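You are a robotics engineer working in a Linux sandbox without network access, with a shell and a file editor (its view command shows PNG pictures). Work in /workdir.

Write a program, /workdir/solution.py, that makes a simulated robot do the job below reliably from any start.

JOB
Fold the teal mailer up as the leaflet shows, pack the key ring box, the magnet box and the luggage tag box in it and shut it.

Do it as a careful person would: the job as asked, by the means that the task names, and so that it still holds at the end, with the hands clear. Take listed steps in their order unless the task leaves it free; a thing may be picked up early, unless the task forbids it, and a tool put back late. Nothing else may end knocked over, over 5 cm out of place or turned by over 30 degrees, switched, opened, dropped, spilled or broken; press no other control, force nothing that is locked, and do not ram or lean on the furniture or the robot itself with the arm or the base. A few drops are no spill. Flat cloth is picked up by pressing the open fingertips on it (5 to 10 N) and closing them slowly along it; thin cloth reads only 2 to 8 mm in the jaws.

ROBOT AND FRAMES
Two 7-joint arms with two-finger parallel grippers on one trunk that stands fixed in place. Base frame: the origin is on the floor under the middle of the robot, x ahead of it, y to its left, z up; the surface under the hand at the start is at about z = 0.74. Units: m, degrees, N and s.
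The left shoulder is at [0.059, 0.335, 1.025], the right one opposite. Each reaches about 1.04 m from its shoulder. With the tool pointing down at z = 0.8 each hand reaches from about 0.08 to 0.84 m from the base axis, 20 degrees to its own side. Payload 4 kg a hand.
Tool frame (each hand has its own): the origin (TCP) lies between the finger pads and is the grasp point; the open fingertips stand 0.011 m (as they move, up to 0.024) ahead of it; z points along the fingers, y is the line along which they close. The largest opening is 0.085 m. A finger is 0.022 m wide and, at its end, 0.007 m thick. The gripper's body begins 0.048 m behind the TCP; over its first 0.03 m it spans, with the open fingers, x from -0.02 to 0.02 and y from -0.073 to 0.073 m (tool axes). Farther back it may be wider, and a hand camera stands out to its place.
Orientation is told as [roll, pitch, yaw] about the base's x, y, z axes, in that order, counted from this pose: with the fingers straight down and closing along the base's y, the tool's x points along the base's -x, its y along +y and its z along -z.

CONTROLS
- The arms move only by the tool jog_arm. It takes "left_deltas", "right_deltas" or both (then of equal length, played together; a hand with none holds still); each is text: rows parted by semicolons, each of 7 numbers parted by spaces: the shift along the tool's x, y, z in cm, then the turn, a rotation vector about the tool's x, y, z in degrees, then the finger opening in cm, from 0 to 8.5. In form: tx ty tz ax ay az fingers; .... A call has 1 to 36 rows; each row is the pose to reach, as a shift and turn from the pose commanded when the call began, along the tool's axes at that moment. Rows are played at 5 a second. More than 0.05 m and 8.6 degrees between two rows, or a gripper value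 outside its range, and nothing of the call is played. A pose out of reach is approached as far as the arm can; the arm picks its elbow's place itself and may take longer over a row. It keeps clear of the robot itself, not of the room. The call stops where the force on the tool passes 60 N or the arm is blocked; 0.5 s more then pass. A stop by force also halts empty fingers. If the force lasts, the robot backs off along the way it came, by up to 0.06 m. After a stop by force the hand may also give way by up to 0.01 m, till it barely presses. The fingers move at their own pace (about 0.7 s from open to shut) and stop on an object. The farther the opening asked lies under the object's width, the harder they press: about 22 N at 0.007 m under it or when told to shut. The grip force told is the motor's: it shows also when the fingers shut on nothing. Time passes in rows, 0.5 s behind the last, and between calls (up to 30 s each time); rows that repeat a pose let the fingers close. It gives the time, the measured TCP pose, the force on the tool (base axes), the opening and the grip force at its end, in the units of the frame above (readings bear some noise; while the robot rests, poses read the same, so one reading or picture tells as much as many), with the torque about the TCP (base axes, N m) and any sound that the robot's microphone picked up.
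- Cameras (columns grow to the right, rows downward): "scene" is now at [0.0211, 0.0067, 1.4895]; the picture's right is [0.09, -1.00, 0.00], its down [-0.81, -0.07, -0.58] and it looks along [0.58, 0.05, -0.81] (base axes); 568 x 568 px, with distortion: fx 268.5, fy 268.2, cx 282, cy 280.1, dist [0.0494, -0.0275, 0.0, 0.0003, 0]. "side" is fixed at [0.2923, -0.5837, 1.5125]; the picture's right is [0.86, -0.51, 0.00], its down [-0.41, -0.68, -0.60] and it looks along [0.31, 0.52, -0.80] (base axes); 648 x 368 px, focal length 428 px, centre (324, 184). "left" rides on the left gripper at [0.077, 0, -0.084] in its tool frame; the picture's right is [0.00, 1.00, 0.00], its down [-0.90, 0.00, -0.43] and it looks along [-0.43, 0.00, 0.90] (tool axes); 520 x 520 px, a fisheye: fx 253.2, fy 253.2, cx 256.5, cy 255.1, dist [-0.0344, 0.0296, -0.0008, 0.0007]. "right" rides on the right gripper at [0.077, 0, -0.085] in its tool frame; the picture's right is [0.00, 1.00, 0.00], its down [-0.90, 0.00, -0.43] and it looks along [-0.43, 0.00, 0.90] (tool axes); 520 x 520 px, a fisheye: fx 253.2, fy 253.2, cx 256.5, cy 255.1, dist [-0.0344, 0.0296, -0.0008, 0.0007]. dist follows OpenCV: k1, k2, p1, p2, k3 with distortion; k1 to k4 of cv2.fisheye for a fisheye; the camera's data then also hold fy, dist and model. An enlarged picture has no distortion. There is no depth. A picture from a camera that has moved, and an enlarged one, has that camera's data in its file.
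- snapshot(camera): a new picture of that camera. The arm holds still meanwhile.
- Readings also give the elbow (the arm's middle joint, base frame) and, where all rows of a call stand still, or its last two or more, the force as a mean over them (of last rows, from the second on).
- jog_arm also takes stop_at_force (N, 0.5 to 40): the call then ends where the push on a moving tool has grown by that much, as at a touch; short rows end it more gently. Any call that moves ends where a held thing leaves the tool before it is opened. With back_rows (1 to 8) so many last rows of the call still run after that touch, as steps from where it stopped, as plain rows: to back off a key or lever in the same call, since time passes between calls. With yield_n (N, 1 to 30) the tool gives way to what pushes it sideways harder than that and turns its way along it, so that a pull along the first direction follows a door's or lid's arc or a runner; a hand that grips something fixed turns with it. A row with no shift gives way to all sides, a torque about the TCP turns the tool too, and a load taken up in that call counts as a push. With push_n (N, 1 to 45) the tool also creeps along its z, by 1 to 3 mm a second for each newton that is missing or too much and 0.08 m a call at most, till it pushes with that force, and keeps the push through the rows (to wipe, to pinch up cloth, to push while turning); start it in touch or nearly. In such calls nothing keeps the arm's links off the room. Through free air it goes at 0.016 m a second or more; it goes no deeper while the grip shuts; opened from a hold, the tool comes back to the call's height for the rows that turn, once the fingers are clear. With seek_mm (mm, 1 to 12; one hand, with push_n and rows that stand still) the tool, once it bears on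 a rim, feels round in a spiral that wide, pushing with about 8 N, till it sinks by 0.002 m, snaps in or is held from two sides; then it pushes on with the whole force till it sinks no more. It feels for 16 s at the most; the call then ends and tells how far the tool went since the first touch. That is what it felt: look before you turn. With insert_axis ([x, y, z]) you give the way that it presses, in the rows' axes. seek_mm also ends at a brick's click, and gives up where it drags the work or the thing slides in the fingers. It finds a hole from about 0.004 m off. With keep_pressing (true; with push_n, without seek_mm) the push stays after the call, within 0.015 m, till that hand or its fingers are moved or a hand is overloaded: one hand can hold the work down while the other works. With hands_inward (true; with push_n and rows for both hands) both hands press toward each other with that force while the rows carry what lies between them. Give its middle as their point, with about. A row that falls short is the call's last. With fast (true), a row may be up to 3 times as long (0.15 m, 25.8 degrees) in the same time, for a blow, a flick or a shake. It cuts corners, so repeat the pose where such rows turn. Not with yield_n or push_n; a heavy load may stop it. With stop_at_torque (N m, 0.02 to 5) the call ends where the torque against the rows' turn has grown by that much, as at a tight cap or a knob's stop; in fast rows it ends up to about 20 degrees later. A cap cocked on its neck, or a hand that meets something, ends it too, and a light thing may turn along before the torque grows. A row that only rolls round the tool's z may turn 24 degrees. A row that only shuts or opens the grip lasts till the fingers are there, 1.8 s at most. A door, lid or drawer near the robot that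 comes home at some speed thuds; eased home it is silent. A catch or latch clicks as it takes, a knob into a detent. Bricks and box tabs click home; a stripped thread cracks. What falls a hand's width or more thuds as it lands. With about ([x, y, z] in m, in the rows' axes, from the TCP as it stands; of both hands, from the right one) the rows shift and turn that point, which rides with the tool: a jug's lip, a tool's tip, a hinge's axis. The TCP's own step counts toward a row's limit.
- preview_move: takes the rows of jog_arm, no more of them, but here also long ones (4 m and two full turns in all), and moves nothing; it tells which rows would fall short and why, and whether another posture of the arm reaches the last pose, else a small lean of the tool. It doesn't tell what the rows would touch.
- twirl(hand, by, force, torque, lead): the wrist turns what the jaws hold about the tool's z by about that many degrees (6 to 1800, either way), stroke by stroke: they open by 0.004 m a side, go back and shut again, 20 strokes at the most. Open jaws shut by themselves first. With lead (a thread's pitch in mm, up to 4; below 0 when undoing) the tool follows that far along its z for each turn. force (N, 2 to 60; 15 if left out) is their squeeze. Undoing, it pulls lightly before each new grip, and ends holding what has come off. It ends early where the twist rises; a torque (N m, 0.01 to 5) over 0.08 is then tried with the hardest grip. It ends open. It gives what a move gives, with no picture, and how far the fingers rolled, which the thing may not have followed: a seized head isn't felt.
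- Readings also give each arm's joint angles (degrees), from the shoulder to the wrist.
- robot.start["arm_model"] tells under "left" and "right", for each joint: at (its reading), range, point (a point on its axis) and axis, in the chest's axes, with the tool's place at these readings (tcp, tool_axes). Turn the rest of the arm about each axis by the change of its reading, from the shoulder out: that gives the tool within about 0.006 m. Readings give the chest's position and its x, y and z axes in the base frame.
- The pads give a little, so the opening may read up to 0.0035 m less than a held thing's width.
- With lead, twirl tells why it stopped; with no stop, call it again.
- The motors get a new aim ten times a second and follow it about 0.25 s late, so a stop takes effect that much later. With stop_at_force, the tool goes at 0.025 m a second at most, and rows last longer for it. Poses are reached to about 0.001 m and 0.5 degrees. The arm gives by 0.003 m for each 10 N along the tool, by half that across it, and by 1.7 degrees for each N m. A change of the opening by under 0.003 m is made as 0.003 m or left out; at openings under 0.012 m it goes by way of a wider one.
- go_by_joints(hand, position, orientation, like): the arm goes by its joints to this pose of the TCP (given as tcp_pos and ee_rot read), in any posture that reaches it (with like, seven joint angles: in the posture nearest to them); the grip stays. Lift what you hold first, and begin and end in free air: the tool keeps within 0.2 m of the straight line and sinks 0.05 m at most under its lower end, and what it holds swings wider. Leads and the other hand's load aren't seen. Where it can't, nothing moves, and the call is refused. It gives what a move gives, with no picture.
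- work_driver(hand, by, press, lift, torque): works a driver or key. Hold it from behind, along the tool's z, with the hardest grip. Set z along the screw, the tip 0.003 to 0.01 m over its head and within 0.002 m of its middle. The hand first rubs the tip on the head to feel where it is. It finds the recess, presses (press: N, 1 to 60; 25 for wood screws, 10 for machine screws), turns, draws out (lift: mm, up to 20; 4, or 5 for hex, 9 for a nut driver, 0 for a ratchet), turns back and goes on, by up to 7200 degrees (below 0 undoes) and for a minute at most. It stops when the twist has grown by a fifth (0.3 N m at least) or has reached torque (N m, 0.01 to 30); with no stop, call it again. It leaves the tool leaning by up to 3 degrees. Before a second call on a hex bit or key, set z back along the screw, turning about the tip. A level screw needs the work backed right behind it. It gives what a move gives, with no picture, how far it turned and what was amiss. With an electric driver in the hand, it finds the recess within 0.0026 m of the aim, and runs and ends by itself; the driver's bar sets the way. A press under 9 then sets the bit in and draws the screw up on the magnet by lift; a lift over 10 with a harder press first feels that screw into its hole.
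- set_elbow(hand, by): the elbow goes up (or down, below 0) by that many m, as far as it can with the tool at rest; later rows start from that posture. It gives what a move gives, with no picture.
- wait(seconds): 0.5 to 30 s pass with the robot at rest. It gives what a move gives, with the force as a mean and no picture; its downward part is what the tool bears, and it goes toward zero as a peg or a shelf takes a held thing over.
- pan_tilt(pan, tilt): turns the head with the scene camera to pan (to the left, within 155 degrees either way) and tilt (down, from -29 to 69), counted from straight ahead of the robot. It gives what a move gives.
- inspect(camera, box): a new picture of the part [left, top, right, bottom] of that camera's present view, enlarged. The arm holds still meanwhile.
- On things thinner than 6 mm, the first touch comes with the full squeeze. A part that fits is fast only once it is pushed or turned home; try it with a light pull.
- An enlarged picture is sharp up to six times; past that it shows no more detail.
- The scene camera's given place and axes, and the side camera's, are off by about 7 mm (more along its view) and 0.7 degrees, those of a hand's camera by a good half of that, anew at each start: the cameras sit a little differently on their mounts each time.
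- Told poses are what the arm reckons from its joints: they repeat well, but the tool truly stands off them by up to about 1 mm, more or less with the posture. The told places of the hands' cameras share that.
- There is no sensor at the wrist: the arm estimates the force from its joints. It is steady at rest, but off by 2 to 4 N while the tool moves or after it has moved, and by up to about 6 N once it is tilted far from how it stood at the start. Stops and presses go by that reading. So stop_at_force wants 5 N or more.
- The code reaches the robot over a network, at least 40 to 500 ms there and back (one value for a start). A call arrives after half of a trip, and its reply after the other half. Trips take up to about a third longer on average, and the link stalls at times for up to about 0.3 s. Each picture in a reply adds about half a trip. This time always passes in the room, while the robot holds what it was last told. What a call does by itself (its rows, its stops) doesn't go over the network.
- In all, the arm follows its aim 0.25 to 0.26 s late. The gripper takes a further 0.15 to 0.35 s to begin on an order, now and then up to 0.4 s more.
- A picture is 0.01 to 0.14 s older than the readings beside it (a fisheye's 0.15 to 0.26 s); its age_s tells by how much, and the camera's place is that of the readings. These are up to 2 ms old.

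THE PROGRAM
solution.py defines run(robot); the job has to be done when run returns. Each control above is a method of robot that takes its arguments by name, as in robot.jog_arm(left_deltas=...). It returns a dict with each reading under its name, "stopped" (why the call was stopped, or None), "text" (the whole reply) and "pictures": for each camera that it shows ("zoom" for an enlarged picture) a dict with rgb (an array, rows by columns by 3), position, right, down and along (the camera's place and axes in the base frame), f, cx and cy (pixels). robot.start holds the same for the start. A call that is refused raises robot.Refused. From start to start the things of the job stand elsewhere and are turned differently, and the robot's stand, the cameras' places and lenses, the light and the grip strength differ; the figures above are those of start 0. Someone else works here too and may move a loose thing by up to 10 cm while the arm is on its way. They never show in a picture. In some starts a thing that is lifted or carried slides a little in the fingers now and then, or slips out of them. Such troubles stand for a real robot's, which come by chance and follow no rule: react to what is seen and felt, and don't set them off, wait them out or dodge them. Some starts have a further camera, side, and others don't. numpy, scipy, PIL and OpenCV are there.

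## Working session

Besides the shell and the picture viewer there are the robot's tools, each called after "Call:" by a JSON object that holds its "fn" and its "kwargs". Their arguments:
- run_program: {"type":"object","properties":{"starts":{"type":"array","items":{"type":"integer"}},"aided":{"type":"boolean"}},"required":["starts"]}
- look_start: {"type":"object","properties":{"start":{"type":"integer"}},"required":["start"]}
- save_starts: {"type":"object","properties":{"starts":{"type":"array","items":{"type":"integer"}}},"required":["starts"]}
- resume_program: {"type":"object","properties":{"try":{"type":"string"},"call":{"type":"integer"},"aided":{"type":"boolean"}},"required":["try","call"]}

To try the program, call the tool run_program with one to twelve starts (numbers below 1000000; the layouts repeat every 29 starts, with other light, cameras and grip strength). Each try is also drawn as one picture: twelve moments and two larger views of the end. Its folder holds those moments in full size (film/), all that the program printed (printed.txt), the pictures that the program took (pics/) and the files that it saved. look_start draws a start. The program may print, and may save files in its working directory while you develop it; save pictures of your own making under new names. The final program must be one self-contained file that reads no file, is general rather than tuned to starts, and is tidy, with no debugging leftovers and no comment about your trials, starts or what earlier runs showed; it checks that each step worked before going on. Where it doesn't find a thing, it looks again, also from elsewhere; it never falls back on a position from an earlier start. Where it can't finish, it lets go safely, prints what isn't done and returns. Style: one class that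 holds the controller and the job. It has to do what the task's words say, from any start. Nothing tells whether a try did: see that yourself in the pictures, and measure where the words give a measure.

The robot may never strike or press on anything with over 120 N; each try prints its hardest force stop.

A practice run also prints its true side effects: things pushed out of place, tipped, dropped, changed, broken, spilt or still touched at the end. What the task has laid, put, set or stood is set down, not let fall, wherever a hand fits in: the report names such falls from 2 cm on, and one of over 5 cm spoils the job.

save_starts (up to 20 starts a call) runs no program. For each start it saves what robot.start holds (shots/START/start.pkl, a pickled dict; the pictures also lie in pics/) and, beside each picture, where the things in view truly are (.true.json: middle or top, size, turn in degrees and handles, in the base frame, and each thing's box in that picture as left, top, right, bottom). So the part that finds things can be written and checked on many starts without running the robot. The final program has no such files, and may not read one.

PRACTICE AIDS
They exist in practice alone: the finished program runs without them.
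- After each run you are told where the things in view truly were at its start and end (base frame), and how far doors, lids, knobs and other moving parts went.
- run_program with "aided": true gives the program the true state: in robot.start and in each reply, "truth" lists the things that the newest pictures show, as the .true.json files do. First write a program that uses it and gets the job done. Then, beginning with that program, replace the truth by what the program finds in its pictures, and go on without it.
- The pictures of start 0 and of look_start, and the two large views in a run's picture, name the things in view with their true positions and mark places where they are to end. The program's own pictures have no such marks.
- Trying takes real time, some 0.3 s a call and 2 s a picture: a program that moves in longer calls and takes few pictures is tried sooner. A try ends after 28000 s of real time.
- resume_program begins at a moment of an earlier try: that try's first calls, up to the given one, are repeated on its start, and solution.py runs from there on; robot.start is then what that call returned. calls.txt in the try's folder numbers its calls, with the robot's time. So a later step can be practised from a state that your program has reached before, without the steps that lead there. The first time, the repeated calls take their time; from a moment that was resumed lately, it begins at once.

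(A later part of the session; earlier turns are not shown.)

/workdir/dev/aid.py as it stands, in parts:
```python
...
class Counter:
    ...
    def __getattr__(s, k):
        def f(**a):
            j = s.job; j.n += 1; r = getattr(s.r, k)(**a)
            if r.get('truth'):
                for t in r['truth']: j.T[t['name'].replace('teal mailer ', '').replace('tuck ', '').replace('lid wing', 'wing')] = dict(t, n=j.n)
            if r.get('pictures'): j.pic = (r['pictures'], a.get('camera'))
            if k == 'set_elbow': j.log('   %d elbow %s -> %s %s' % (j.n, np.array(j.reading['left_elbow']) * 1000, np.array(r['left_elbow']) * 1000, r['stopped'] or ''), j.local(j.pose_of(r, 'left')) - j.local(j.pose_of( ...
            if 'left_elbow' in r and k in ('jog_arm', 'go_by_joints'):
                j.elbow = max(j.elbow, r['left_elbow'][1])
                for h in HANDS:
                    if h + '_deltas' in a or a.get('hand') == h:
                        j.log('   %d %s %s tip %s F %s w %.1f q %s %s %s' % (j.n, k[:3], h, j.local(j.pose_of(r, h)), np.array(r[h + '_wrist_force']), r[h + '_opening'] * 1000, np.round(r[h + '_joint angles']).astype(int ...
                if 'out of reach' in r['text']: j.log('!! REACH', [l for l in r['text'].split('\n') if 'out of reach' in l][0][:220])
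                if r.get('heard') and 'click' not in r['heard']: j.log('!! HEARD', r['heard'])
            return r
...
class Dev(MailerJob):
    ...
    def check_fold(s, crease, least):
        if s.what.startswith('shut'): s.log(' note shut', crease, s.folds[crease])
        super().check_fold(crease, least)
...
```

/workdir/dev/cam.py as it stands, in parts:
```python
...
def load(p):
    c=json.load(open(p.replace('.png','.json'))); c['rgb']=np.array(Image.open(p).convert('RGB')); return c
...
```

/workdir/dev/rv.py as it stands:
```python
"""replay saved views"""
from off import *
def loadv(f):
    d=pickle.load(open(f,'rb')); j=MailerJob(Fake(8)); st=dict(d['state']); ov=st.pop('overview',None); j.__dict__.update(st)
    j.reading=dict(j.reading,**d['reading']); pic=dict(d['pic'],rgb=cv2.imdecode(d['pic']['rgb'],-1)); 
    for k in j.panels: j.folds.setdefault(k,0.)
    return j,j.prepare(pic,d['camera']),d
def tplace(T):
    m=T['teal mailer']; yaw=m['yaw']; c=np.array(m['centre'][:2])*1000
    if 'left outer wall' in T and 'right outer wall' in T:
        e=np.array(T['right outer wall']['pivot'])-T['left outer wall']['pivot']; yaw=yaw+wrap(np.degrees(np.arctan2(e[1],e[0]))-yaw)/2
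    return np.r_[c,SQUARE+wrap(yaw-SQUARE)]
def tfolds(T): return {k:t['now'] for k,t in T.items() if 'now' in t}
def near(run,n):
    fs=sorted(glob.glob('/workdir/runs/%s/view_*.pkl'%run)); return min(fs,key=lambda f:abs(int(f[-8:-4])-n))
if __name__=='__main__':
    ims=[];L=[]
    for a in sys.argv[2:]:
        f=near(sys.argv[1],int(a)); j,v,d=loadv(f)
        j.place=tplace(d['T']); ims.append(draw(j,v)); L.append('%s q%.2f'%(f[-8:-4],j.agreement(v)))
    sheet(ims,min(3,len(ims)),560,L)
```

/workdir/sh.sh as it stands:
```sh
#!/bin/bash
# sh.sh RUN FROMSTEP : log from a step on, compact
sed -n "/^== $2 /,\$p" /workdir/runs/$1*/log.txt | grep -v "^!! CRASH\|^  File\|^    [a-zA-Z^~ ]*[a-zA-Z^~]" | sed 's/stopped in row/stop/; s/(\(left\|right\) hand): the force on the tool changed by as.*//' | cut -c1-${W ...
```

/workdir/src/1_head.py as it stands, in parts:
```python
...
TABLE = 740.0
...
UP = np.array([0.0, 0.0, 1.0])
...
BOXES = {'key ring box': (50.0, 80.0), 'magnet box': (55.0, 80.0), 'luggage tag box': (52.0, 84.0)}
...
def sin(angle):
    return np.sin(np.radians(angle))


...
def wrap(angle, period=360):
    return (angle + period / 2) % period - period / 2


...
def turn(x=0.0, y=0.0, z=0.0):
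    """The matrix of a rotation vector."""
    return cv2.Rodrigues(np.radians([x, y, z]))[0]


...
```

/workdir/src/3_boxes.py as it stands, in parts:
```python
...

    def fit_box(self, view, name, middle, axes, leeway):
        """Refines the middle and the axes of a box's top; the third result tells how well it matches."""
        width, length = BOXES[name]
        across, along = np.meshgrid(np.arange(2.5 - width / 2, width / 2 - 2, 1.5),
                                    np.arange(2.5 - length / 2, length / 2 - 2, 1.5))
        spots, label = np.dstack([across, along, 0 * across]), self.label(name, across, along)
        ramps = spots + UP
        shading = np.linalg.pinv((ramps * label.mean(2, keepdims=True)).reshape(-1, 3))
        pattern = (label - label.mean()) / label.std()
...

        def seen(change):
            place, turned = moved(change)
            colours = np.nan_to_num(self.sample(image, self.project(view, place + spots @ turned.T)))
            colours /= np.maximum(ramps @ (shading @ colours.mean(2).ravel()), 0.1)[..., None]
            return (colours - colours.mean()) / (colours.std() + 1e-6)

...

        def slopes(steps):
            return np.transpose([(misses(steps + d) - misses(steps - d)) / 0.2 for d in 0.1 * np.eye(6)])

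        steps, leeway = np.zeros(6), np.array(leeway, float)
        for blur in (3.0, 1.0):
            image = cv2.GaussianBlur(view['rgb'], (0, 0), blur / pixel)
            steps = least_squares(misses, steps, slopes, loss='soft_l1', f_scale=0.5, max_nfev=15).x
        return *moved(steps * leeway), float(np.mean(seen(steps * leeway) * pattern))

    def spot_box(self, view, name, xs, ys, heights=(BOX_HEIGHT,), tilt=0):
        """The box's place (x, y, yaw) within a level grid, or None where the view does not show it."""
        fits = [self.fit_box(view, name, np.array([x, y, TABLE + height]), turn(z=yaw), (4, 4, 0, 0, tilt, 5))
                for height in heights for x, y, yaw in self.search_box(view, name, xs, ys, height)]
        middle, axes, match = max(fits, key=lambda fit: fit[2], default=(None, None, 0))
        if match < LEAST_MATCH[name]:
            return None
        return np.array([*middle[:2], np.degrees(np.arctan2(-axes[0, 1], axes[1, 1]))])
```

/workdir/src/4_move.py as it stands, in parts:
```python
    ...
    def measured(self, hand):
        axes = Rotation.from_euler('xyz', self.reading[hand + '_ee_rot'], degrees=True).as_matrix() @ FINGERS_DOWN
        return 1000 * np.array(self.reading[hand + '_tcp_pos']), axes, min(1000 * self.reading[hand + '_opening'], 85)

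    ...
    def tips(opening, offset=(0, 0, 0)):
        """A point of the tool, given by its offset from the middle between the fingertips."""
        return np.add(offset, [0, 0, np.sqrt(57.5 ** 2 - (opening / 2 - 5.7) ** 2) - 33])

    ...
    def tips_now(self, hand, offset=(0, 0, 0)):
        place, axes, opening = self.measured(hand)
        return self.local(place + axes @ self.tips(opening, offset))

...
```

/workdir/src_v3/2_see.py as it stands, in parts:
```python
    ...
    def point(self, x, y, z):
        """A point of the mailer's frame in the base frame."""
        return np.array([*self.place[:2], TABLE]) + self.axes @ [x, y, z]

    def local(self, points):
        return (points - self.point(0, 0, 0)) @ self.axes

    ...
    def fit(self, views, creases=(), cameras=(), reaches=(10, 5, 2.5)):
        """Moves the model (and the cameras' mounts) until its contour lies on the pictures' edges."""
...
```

```bash
cd /workdir; ./sh.sh 054_start16 9 | sed '/^== 11/,$d' | cut -c1-175 | head -48; echo; grep -B12 -A3 "caught on" runs/054_start19/log.txt | cut -c1-150;
```

```text
== 9 crease the front wall (call 143)
 look 144 x1 [391.  -48.9 -90.8] err [-1.2  0.2  0.1] q 0.99 {'fw': (0, 1)} tilt 26 | bw=26
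   145 jog left tip [-15.1   0.3  69.4] F [ 0.5  1.6 -1.6] w 0.0 q [ 12  37 -27 117 -36  16   3]  
 look 146 x1 [391.  -48.9 -90.8] err [-1.2  0.3  0.1] q 0.98 {} tilt 26 | bw=26
   147 jog left tip [-14.5  -0.   11.5] F [ 2.2  2.8 -0.9] w 0.0 q [  9  48 -32 118 -36   6   8]  
   148 jog left tip [-14.7   0.4   5.1] F [-0.1  1.6  0.4] w 0.0 q [  8  49 -32 118 -36   5   8] stop 7 
   149 jog left tip [-14.7   0.5   3.5] F [-5.5  8.8 36.1] w 0.0 q [  7  50 -34 118 -35   3   9]  
 look 150 x1 [390.  -49.  -90.8] err [-1.2  0.1  0.2] q 1.00 {} tilt 0 | bw=24
   151 jog right tip [199.6 -60.3 139.4] F [-0.8  1.4  1.5] w 40.0 q [ -6  10 -26 127   7  44 -25]  
   152 jog right tip [  -1.6 -133.1    7. ] F [ 0.6 -1.  -0.6] w 40.0 q [ 43  36 -17 125  26  22 -85]  
   153 jog right tip [  -2.2 -132.7   -0.1] F [-0.2  0.   0.3] w 40.0 q [ 43  37 -16 125  26  21 -86] stop 5 
   154 jog right tip [  -0.4 -128.1   -0.3] F [ 0.1 -0.3  2.5] w 40.0 q [ 43  37 -16 125  26  21 -85]  
   155 jog right tip [  -0.6 -125.4   -0.4] F [-7.9 -0.8  3.4] w 40.0 q [ 42  37 -16 124  26  22 -84]  
   156 jog right tip [  -0.2 -124.8    3.9] F [-8.   0.5  1.3] w 40.0 q [ 36  35 -16 133  28   7 -82]  
   157 jog right tip [   1.4 -123.5    4.3] F [-9.1  0.5 -0.7] w 40.0 q [ 32  35 -20 132  32   8 -76]  
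   158 jog right tip [ -0.7 -67.7  50.6] F [-2.5 -0.6 -0.5] w 40.0 q [ 45  29 -10 122  27  27 -78]  
   159 jog right tip [  -0.7 -129.8   51.6] F [-0.1  0.9  0.6] w 40.0 q [ 42  29 -18 124  18  30 -74]  
   160 jog right tip [  -1.2 -132.5  238.4] F [ 0.3 -1.  -0.6] w 40.0 q [ 34   9 -25 106   5  65 -61]  
   161 go_ right tip [291.3 -35.6 317.2] F [0.7 0.9 0.8] w 40.0 q [-26  -2 -23 102  -1  80  93]  
 look 162 x1 [392. -49. -90.] err [-0.6 -0.4 -0.2] q 0.99 {'fw': (39, 39)} tilt 0 | bw=24 fw=39
   163 jog left tip [-13.3  -0.4 222.1] F [-0.3  2.6 -1.6] w 0.0 q [ 17  19 -18 106 -28  43 -14]  
   164 go_ left tip [-389.7  -42.1  315.9] F [-0.4 -0.3 -0.6] w 0.0 q [-13  -2 -10 103   0  80  93]  
== 10 stand the back wall up (call 164)
   165 jog left tip [-237.7   -7.7  224.9] F [-1.7  2.9 -0.3] w 64.3 q [ 17  11  -8 107   2  62   1]  
   166 jog left tip [-200.7    0.4  199.9] F [ 0.7  0.6 -2. ] w 64.3 q [ 23  16  -7 106   2  59 -20]  
   167 jog left tip [-181.9   -1.5  144.5] F [-0.5  2.5 -1.2] w 64.3 q [ 18  21   1 113 -22  49 -53]  
   168 jog left tip [-172.3   -0.4  110.2] F [-0.1  2.3 -3.5] w 64.0 q [ 14  23   2 123 -44  36 -66]  
 look 169 x1 [392.3 -49.  -90. ] err [-1.1  0.  -0.1] q 0.99 {} tilt 25 | bw=25 fw=39
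   170 jog left tip [-171.8   -1.    12.7] F [-0.6  2.9 -2.6] w 64.3 q [  5  39 -10 127 -62  19 -43]  
   171 jog left tip [-171.6    0.1    7.6] F [-1.5  1.5 -0.4] w 64.3 q [  4  40 -12 127 -63  18 -42] stop 5 
   172 jog left tip [-171.5   -0.2    6.6] F [-2.6  4.9 40.2] w 67.2 q [  3  40 -13 127 -64  17 -40]  
 look 173 x1 [395. -49. -91.] err [-1.6 -0.2 -0.2] q 0.99 {} tilt 0 | bw=24 fw=38
   174 jog left tip [-171.2   -5.5   30. ] F [ 0.3  2.2 -1.6] w 63.3 q [  8  36  -7 126 -58  23 -48] stop 1 (left hand): the held thing left the tool; the comman 
   175 jog left tip [-171.4   -6.2   45.5] F [ 0.8  2.2 -1.3] w 63.3 q [  9  33  -5 127 -56  25 -50]  
   176 jog left tip [-171.7   -0.6   12. ] F [ 1.2  2.  -2.6] w 63.3 q [  6  39  -8 126 -60  21 -44]  
   177 jog left tip [-171.9    0.7    7.4] F [ 0.1  2.6 -0.9] w 63.3 q [  5  40 -10 126 -62  19 -42] stop 6 
   178 jog left tip [-171.7    1.8    5.3] F [-3.   4.3 39. ] w 68.4 q [  4  41 -12 126 -63  18 -40]  
 look 179 x1 [401. -48. -94.] err [-1.8 -0.3  0.1] q 0.99 {} tilt 0 | bw=24 fw=38
   180 jog left tip [-169.7  -14.4   27.3] F [ 0.6  1.8 -1.6] w 63.3 q [  8  36  -6 125 -57  24 -47] stop 1 (left hand): the held thing left the tool; the comman 
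   181 jog left tip [-170.3  -12.3   44.3] F [ 0.   1.4 -1.1] w 63.3 q [  9  34  -4 125 -55  26 -50]  
   182 jog left tip [-171.3   -1.1   14.8] F [-4.2  2.1  6.7] w 64.8 q [  8  39  -5 122 -55  25 -46]  
   183 jog left tip [-171.    -0.3   13.6] F [-3.6  2.   6.2] w 65.2 q [  7  39  -7 123 -57  22 -43] stop 7 
   184 jog left tip [-170.6    1.7    6.9] F [-5.3  1.9 36.8] w 72.1 q [  5  41 -10 124 -59  19 -40]  
 look 185 x1 [409.  -47.  -96.2] err [-1.  -0.6 -0.3] q 0.66 {'bw': (16, 24)} tilt 8 | bw=24 fw=38 liw=7 low=-2 lwt=-6
   186 jog left tip [-170.1  -15.3   26.7] F [-0.7  2.  -0.7] w 63.3 q [  9  37  -3 122 -53  28 -49] stop 1 (left hand): the held thing left the tool; the comman 
   187 jog left tip [-167.6  -15.    44.4] F [-0.9  1.8 -1.7] w 63.3 q [ 10  34  -4 123 -53  27 -48]  
   188 jog left tip [-171.4   -1.7   15.1] F [-4.5  3.   6.5] w 64.8 q [  9  40  -3 118 -52  29 -47]  
   189 jog left tip [-172.6   -0.2   15. ] F [-1.8  2.9  4.3] w 64.0 q [  8  40  -3 119 -52  28 -46] stop 5 

 box 419 ltb left [628. 391.  45.] z 0.748 tilt 0 err [-1.   1.5 -0.4] m 0.97
   420 jog left tip [-439.4  134.4   28.5] F [ 0.7 -0.4 -0.5] w 74.4 q [-4 56 -4 68 11 64 42]  
   421 jog left tip [-439.4  134.     3.7] F [ 0.7 -0.3  0.4] w 74.4 q [-4 58 -3 69 11 61 41]  
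   422 jog left tip [-439.9  134.5    3.6] F [ 1.6 -1.2 -0.5] w 58.4 q [-4 58 -3 68 11 62 42]  
   423 jog left tip [-438.9  134.4    3.7] F [ 1.  -0.2 -0.3] w 51.6 q [-4 57 -3 68 11 62 41]  
   424 jog left tip [-439.8  134.2   32.7] F [ 1.1 -0.8 -0.6] w 51.6 q [ -8  50 -14  80  26  53  79]  
   425 jog left tip [-301.9   42.    34.1] F [ 1.1  1.2 -0.5] w 51.6 q [ -3  41 -25 107  43  35 101]  
   426 jog left tip [-209.8  -21.    33.9] F [ 1.3  0.5 -1.4] w 51.6 q [  4  39 -31 115  51  31 108]  
 look 427 x1 [492. -49. -90.] err [0.7 1.2 0.1] q 0.98 {} tilt 0 | bw=90 fw=90 lbe=89 lfe=90 liw=85 low=90 lwt=94 rbe=89 rfe=90 riw=86 row=90 rwt=94
 note in hand ltb [ -5.1  29.8 -17.5] 0.85
   429 jog left tip [  0.8 -25.2  74.8] F [ 0.5 -0.6 -0.8] w 51.2 q [ 27  46 -35  88  43  52 102]  
   430 jog left tip [  0.8 -25.2  70.9] F [ 0.4 -0.5 -0.9] w 51.2 q [ 27  47 -35  89  43  52 102] stopped in row 5 (left hand): the force on the tool 
!! TROUBLE 430 While trying to pack the luggage tag box: the luggage tag box caught on something.
   431 jog left tip [-257.9   67.5   83.2] F [ 1.2 -0.9 -0.7] w 51.2 q [  5  40 -23  93  32  51  83]  
   432 jog left tip [-440.1  132.9   86.3] F [ 0.  -0.3 -0.5] w 51.2 q [ -8  47 -14  76  24  61  76]  
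   433 jog left tip [-441.6  132.3   20.9] F [ 0.7 -1.5 -0.6] w 51.2 q [ -8  52 -13  79  26  53  73]  
```

```bash
cd /workdir; for s in 1 9; do grep -B3 -A6 "not in the jaws" runs/054_start$s/log.txt | grep "box\|TROUBLE" | cut -c1-150; done; grep -h "in hand\|found inside\|note shut" runs/054_start*/log.txt | awk '{printf "%s%s", $0, (/found|flap/ ? "\n" : "")}' | sed 's/ note in hand//; s/found inside [a-z]*//; s/note shut//g; s/  */ /g' | cut -c1-120
```

```text
!! TROUBLE 427 While trying to pack the luggage tag box: the luggage tag box is not in the jaws.
 box 432 ltb scene [348. 286. 162.] z 0.748 tilt 0 err [-1.6  1.4  0. ] m 0.95
!! TROUBLE 435 While trying to pack the magnet box: the magnet box is not in the jaws.
 box 440 mb scene [ 373. -479.    1.] z 0.748 tilt 0 err [ 3.8 -0.9 -0.9] m 0.95
 krb [-1.2 3.2 -2.4] 0.81 [-0.3 7.4 0.8] true [-1, 8, 11, 0, 0]
 mb [-0.1 2.3 -0.8] 0.92 [-0.7 7.6 0.1] true [-2, 9, 27, 0, 0]
 ltb [-1.1 -1.8 -4.7] 0.90 [-1.3 8.5 -0.1] true [-1, 8, 43, 0, 0]
 lid 93.0 flap 90.0
 krb [ 0.2 3.2 -2.4] 0.82 [-0.5 3. 1.4] true [-2, 3, 11, 1, 0]
 mb [-0.2 -3.6 1.4] 0.91 [ 0. 9.7 -0.6] true [0, 1, 27, 1, 0]
 ltb [-0.3 -1.4 -4.6] 0.89 [-1.1 3.7 0.8] true [-1, 3, 43, 1, 0]
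 lid 93.0 flap 90.0
 krb [ 0.2 4.1 -1.2] 0.80 [ 0.1 -0.7 0.3] true [0, 0, 11, 0, 0]
 mb [ 1.6 0.2 -0.2] 0.92 [-0.4 2.8 0.6] true [-2, 4, 27, 0, 0]
 ltb [-1. 2.4 -2.1] 0.90 [-0.6 1.5 0.4] true [-1, 3, 43, 0, 0]
 lid 93.0 flap 90.0
 krb [-1.2 4.1 -2.4] 0.75 [-0.1 2. 1.2] true [0, 3, 11, 0, 0]
 mb [ 0.2 -3.9 1. ] 0.90 [-1.1 5.1 0.1] true [-1, 5, 27, 0, 0]
 ltb [-2.7 2.8 -0.2] 0.86 [ 0.9 1.3 -0.3] true [1, 3, 43, 0, 0]
 lid 93.0 flap 90.0
 krb [ 0.6 4. -1.8] 0.81 [-0.3 4.6 1.2] true [0, 5, 11, 1, 0]
 mb [-3.9 -4.5 1.8] 0.90 [-0.9 10. -0.5] true [0, 10, 27, 1, 0]
 ltb [-0.3 2.5 -0.8] 0.89 [-1.3 3.7 0.1] true [-1, 6, 43, 1, 0]
 lid 93.0 flap 72.0
 krb [-1.8 1.9 -1. ] 0.72 [-1.2 3.4 0.6] true [-1, 5, 11, 0, 0]
 mb [ 1.2 -0.5 -1.2] 0.90 [0. 1.2 0.9] true [0, 4, 27, 1, 0]
 ltb [-2. -2.7 -3.3] 0.85 [-2. 4.9 0.3] true [-2, 6, 43, 0, 0]
 lid 93.0 flap 90.0
 krb [-0. 1.6 -2.1] 0.79 [-0.8 2.5 0.7] true [-1, 3, 11, 1, 0]
 mb [-0.1 2.3 -0.1] 0.92 [-1.8 4.2 0. ] true [-2, 6, 27, 0, 0]
 ltb [ -5.1 29.8 -17.5] 0.85 None true [-448, 77, 8, -84, 0]
 ltb [-1.1 0.1 -0.9] 0.89 [ 0.1 2.6 -0.6] true [0, 4, 43, 0, 0]
 lid 93.0 flap 90.0
 krb [ 0.5 4.2 -1.4] 0.81 [0.8 3.5 1.1] true [0, 4, 11, 0, 0]
 mb [ 2. -0.9 -0.7] 0.91 [1. 7.5 0.4] true [1, 7, 27, 1, 0]
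 ltb [ 0.5 -2.4 -4.1] 0.89 [-0.4 6.3 -0.3] true [0, 6, 43, 0, 0]
 lid 93.0 flap 72.0
 krb [-0.4 2.1 -1.7] 0.74 [-1.4 2.7 0.1] true [-1, 4, 11, 0, 0]
 mb [ 0.3 1.1 -1.1] 0.90 [0.4 3.6 0. ] true [0, 6, 27, 0, 0]
 ltb [-1.1 -3.6 -3.4] 0.85 [-1.2 6. -0.1] true [-1, 6, 43, 0, 0]
 lid 93.0 flap 72.0
 krb [-1.4 1.2 -1.3] 0.87 [-0.5 4.2 1. ] true [-1, 5, 11, 0, 0]
 mb [-0.6 -2.5 1.3] 0.93 [-0.2 11.6 -0.8] true [-1, 3, 27, 0, 0]
 ltb [-1.6 3. -3.4] 0.92 [ 0.6 2.5 -0.1] true [0, 3, 43, 0, 0]
 lid 93.0 flap 90.0
```

```bash
cd /workdir; for r in runs/05[24]_start*; do sed -n '/^== 10 /,/^== 11 /p' $r/log.txt | grep -A2 "stop.* the force on the tool changed" | grep -v "^--" | head -3 | python3 -c "
import sys,re
L=sys.stdin.read().split('\n'); print('$r'[5:], L[0][18:42], L[1][18:70], L[2][:48])"; sed -n '/^== 10 /,/^== 11 /p' $r/log.txt | grep "^ look" | head -1 | cut -c1-40,60-110; done 2>&1 | paste - - | sed 's/  */ /g' | cut -c1-210
```

```text
052_start11 p [-171.1 -1.1 7.6] p [-170.6 -1.5 6.2] F [-1.2 1. 36.1] w 73.2 q look 193 x1 [339. -51. -88.] err [ 1.1 -0.4 -0.	 look 189 x1 [340.3 -51.1 -88.1] err [ 09 {} tilt 25 | bw=25 fw=39
052_start12 p [-171.6 -2.3 7.1] p [-171.3 -2.8 5.8] F [-1.3 3.9 38.5] w 70.8 q look 174 x1 [341. -49. -91.] err [-0.5 0.4 0.	 look 170 x1 [341. -49. -90.1] err [-00 {} tilt 26 | bw=25 fw=38
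052_start13 p [-173.6 0.7 7.1] p [-173.5 0.2 6.2] F [-6.3 0.9 40. ] w 69.2 q look 226 x1 [340. -53. -88.] err [0.6 0.5 0. ] 	 look 222 x1 [341.1 -53.2 -88. ] err [ 09 {} tilt 25 | bw=25 fw=40
052_start14 p [-170.7 -2.6 7.3] p [-170.6 -2.5 6.6] F [-3.6 3.1 39. ] w 68.0 q look 186 x1 [343. -52. -88.] err [1.5 0.1 0.3] 	 look 182 x1 [344.1 -52.2 -87.8] err [0.} tilt 25 | bw=25 fw=39
052_start15 p [-172.7 0.5 7.1] p [-172.5 1. 6.1] F [-4.8 8.4 39.1] w 68.8 q look 161 x1 [438. -52. -89.] err [-0.8 1.6 -0.	 look 157 x1 [438.2 -52.1 -89. ] err [-09 {} tilt 25 | bw=25 fw=40
052_start4 p [-170.5 -1.4 6.8] p [-170.4 -0.8 5.7] F [-4.1 2.9 39.7] w 68.3 q look 188 x1 [439. -50. -91.] err [-0.3 1.7 0.	 look 184 x1 [439.2 -49.9 -90.9] err [0.} tilt 25 | bw=25 fw=38
052_start5 p [-172. -2.2 7.2] p [-172.1 -1.6 6.3] F [-3.1 2.2 40.6] w 67.2 q look 205 x1 [389. -50. -88.] err [ 0.4 -0.6 -0.	 look 201 x1 [390.3 -50.1 -88.3] err [-09 {} tilt 25 | bw=25 fw=38
052_start7 p [-172.1 -1.9 7.2] p [-171.7 -1.7 5.8] F [-2.2 2.2 36.8] w 73.6 q look 223 x1 [391. -50. -90.] err [ 0.7 -0.2 0.	 look 219 x1 [391.3 -50. -89.9] err [1.} tilt 25 | bw=25 fw=39
052_start8 p [-170.5 -0.2 7.1] p [-170.1 0.3 6.2] F [-3.3 2. 38.2] w 67.7 q look 137 x1 [439. -48. -90.] err [-0.3 0. 0.	 look 133 x1 [439.6 -48. -90. ] err [-00 {} tilt 24 | bw=24 fw=39
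052_start9 p [-172.1 -0.7 7.1] p [-172. 0. 6.] F [-2.3 4.4 37.5] w 67.2 q [ look 209 x1 [434. -49. -90.] err [ 2. -1.7 0.	 look 205 x1 [434.9 -48. -90. ] err [ 10 {} tilt 23 | bw=23 fw=40
054_start0 p [-172.3 0.6 7.5] p [-171.3 1. 5.7] F [-2.5 0.9 36.8] w 72.7 q look 174 x1 [443. -50. -92.] err [1.2 0.2 0.1] 	 look 170 x1 [443.1 -48.9 -92. ] err [ 06 {'bw': (-31, -25), 'fw': (46, 40)} tilt 25 | 
054_start1 p [-170.7 -0.2 7.3] p [-171.3 0.3 6.1] F [-5.5 2.4 38.3] w 68.0 q look 173 x1 [442. -50. -92.] err [-1.8 1.2 -0.	 look 169 x1 [441. -48.9 -91.2] err [-29 {} tilt 26 | bw=25 fw=39
054_start13 p [-172. -0.2 7.3] p [-172. -0.3 6.1] F [-5.1 0.4 39.6] w 69.6 q look 220 x1 [339. -49. -89.] err [ 0.8 -0.2 0.	 look 216 x1 [340.3 -49.1 -89. ] err [ 00 {} tilt 25 | bw=25 fw=39
054_start16 p [-171.6 0.1 7.6] p [-171.5 -0.2 6.6] F [-2.6 4.9 40.2] w 67.2 q look 173 x1 [395. -49. -91.] err [-1.6 -0.2 -0.	 look 169 x1 [392.3 -49. -90. ] err [-19 {} tilt 25 | bw=25 fw=39
054_start17 p [-171.9 0.6 7.4] p [-171.4 0.8 6. ] F [-5.9 1.4 36.3] w 73.7 q look 193 x1 [438. -49. -89.] err [ 1.5 -0.2 -0.	 look 189 x1 [439.3 -49. -89. ] err [ 09 {} tilt 25 | bw=25 fw=39
054_start18 p [-172. 0.6 7.3] p [-171.8 0.9 6. ] F [-4.9 2.3 39. ] w 70.1 q look 173 x1 [441. -48. -91.] err [0.7 0.2 0.4] 	 look 169 x1 [442.3 -47.9 -91. ] err [ 00 {'bw': (-30, -25), 'fw': (32, 40)} tilt 25 |
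054_start19 p [-171.1 0.5 7.2] p [-171.3 0.7 6. ] F [-4.6 1.2 37.7] w 69.2 q look 163 x1 [436. -49. -92.] err [0.1 0.7 0.1] 	 look 159 x1 [437.1 -48.8 -92. ] err [-02 {} tilt 25 | bw=25 fw=39
054_start2 p [-171.2 -0.1 6.7] p [-171.1 0.3 6.1] F [-2.8 2. 39.9] w 68.0 q look 242 x1 [443. -49. -90.] err [ 0.3 -0.6 0.	 look 238 x1 [443.4 -49. -90. ] err [ 09 {} tilt 24 | bw=24 fw=38
054_start8 p [-172.1 0.7 7. ] p [-171.9 0.7 6.2] F [-3.5 1.1 38.4] w 67.7 q look 137 x1 [440. -47. -89.] err [-0.2 0.1 0.	 look 133 x1 [440.5 -47.1 -89. ] err [0.} tilt 24 | bw=24 fw=39
054_start9 p [-172. 0.5 7. ] p [-171.6 0.5 6. ] F [-1.9 4.7 39.8] w 67.7 q look 210 x1 [435. -50. -90.] err [ 1. 0. -0.	 look 206 x1 [435.9 -50. -90. ] err [ 00 {} tilt 23 | bw=23 fw=40
```

```bash
cd /workdir/dev; cat > k7.py <<'E'
from rv import *
import inspect, textwrap
code=open('/workdir/src/3_boxes.py').read(); i=code.index("    def fit_box("); k=code.index("    def spot_box(")
base=textwrap.dedent(code[i:k])
late=base.replace("def seen(change):","def seen(change, even=False):").replace("        colours /= np.max","        if even: colours /= np.max").replace("np.mean(seen(steps * leeway) * pattern)","np.mean(seen(steps * leeway, True) * pattern)")
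V={}
for nm,c in (('shade',base),('late',late)):
    g=dict(globals()); exec(c,g); V[nm]=g['fit_box']
H=[];I=[]
for f in sorted(glob.glob('/workdir/runs/05[24]_*/view_*.pkl')):
    if int(f[-8:-4])<330: continue
    d=pickle.load(open(f,'rb'))
    if not d['step'].startswith('pack') or d['camera']=='scene': continue
    name=d['step'][9:]; hand=d['camera']; op=d['reading'][hand+'_opening']; T=d['T']; t=T[name]; C=np.array(t['centre'])*1000+[0,0,8]
    j,v,d=loadv(f); h=j.tips_now(hand)
    if op<0.06:
        place,axes,_=j.measured(hand); lean=np.degrees(np.arccos(-axes[2,2])); grasp=place+axes@j.tips(BOXES[name][0])+(16-3-11*sin(lean))*UP
        yaw=j.place[2]+180*round(wrap(t['yaw']-j.place[2])/180); true=(C-grasp)@j.axes; row=[true[1]]
        for nm in V:
            for lee in ((1,5,3,4,.5,1),(1,5,0,4,0,0),(1,5,0,0,0,0)):
                m,a,q=V[nm](j,v,name,grasp,turn(z=yaw),lee); row+=[((m-grasp)@j.axes)[1]-true[1],q]
        H.append([list(BOXES).index(name),t['tilt'],true[2]]+row)
    elif abs(h[0])<20 and 140<h[2]<160:
        tp=tplace(T); c=turn(z=-tp[2])@(C-[*tp[:2],TABLE])
        if abs(c[0])>60 or '052_start13/view_052' in f: continue
        j.fit([v],reaches=(10,5,2)); yaw=t['yaw']; row=[list(BOXES).index(name)]
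        for nm in V:
            for tilt in (0,10):
                r=[V[nm](j,v,name,j.point(c[0],c[1]+(c[2]-z)*0.45,z),turn(z=yaw),(4,4,0,0,tilt,5)) for z in (c[2],c[2]-16)]
                row+=[j.local(r[0][0])[1]-c[1],r[0][2],r[0][2]-r[1][2]]
        I.append(row)
np.set_printoptions(precision=2); H=np.array(H); I=np.array(I)
for b in range(3):
    h=H[H[:,0]==b]; print('hand',b,len(h),'tilt',h[:,1].max(),'z',h[:,2].min(),h[:,2].max(),'true y',h[:,3].mean().round(1),h[:,3].std().round(1),'| max err',np.abs(h[:,4::2]).max(0),'mean',h[:,4::2].mean(0),'min q',h[:,5::2].min(0))
for b in range(3):
    h=I[I[:,0]==b]; print('inside',b,len(h),'max err',np.abs(h[:,1::3]).max(0),'min q',h[:,2::3].min(0),'min lead',h[:,3::3].min(0),'mean lead',h[:,3::3].mean(0))
E
time python3 k7.py
```

```text
hand 0 20 tilt 0.0 z -1.2469596324029906 1.327733039604027 true y 0.0 1.6 | max err [4.92 3.37 4.17 4.98 4.08 4.13] mean [2.63 0.49 0.7  2.74 0.7  0.71] min q [0.69 0.68 0.72 0.72 0.72 0.72]
hand 1 19 tilt 1.0 z -0.9895637605552565 0.9106259930675833 true y 0.1 1.9 | max err [6.49 7.49 6.34 4.5  7.42 6.91] mean [-0.66 -0.67 -0.42  0.11 -0.62 -0.5 ] min q [0.89 0.89 0.89 0.89 0.89 0.88]
hand 2 21 tilt 1.0 z -6.195616219616909 1.3789939029646803 true y -0.5 1.2 | max err [30.99  6.93  7.98  5.36  7.04  8.06] mean [ 1.92 -2.15 -0.39  0.91 -2.08 -0.42] min q [0.85 0.84 0.85 0.84 0.84 0.85]
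inside 0 24 max err [1.62 1.63 1.61 1.63] min q [0.79 0.8  0.79 0.79] min lead [0.04 0.04 0.05 0.05] mean lead [0.06 0.06 0.06 0.06]
inside 1 19 max err [2.81 2.83 2.96 3.  ] min q [0.91 0.91 0.91 0.91] min lead [-0.02 -0.02 -0.02 -0.02] mean lead [0. 0. 0. 0.]
inside 2 21 max err [2.32 2.32 2.67 2.67] min q [0.95 0.95 0.95 0.95] min lead [0.04 0.04 0.04 0.04] mean lead [0.05 0.04 0.04 0.04]
real	1m14.704s
user	2m15.019s
sys	0m0.479s
```

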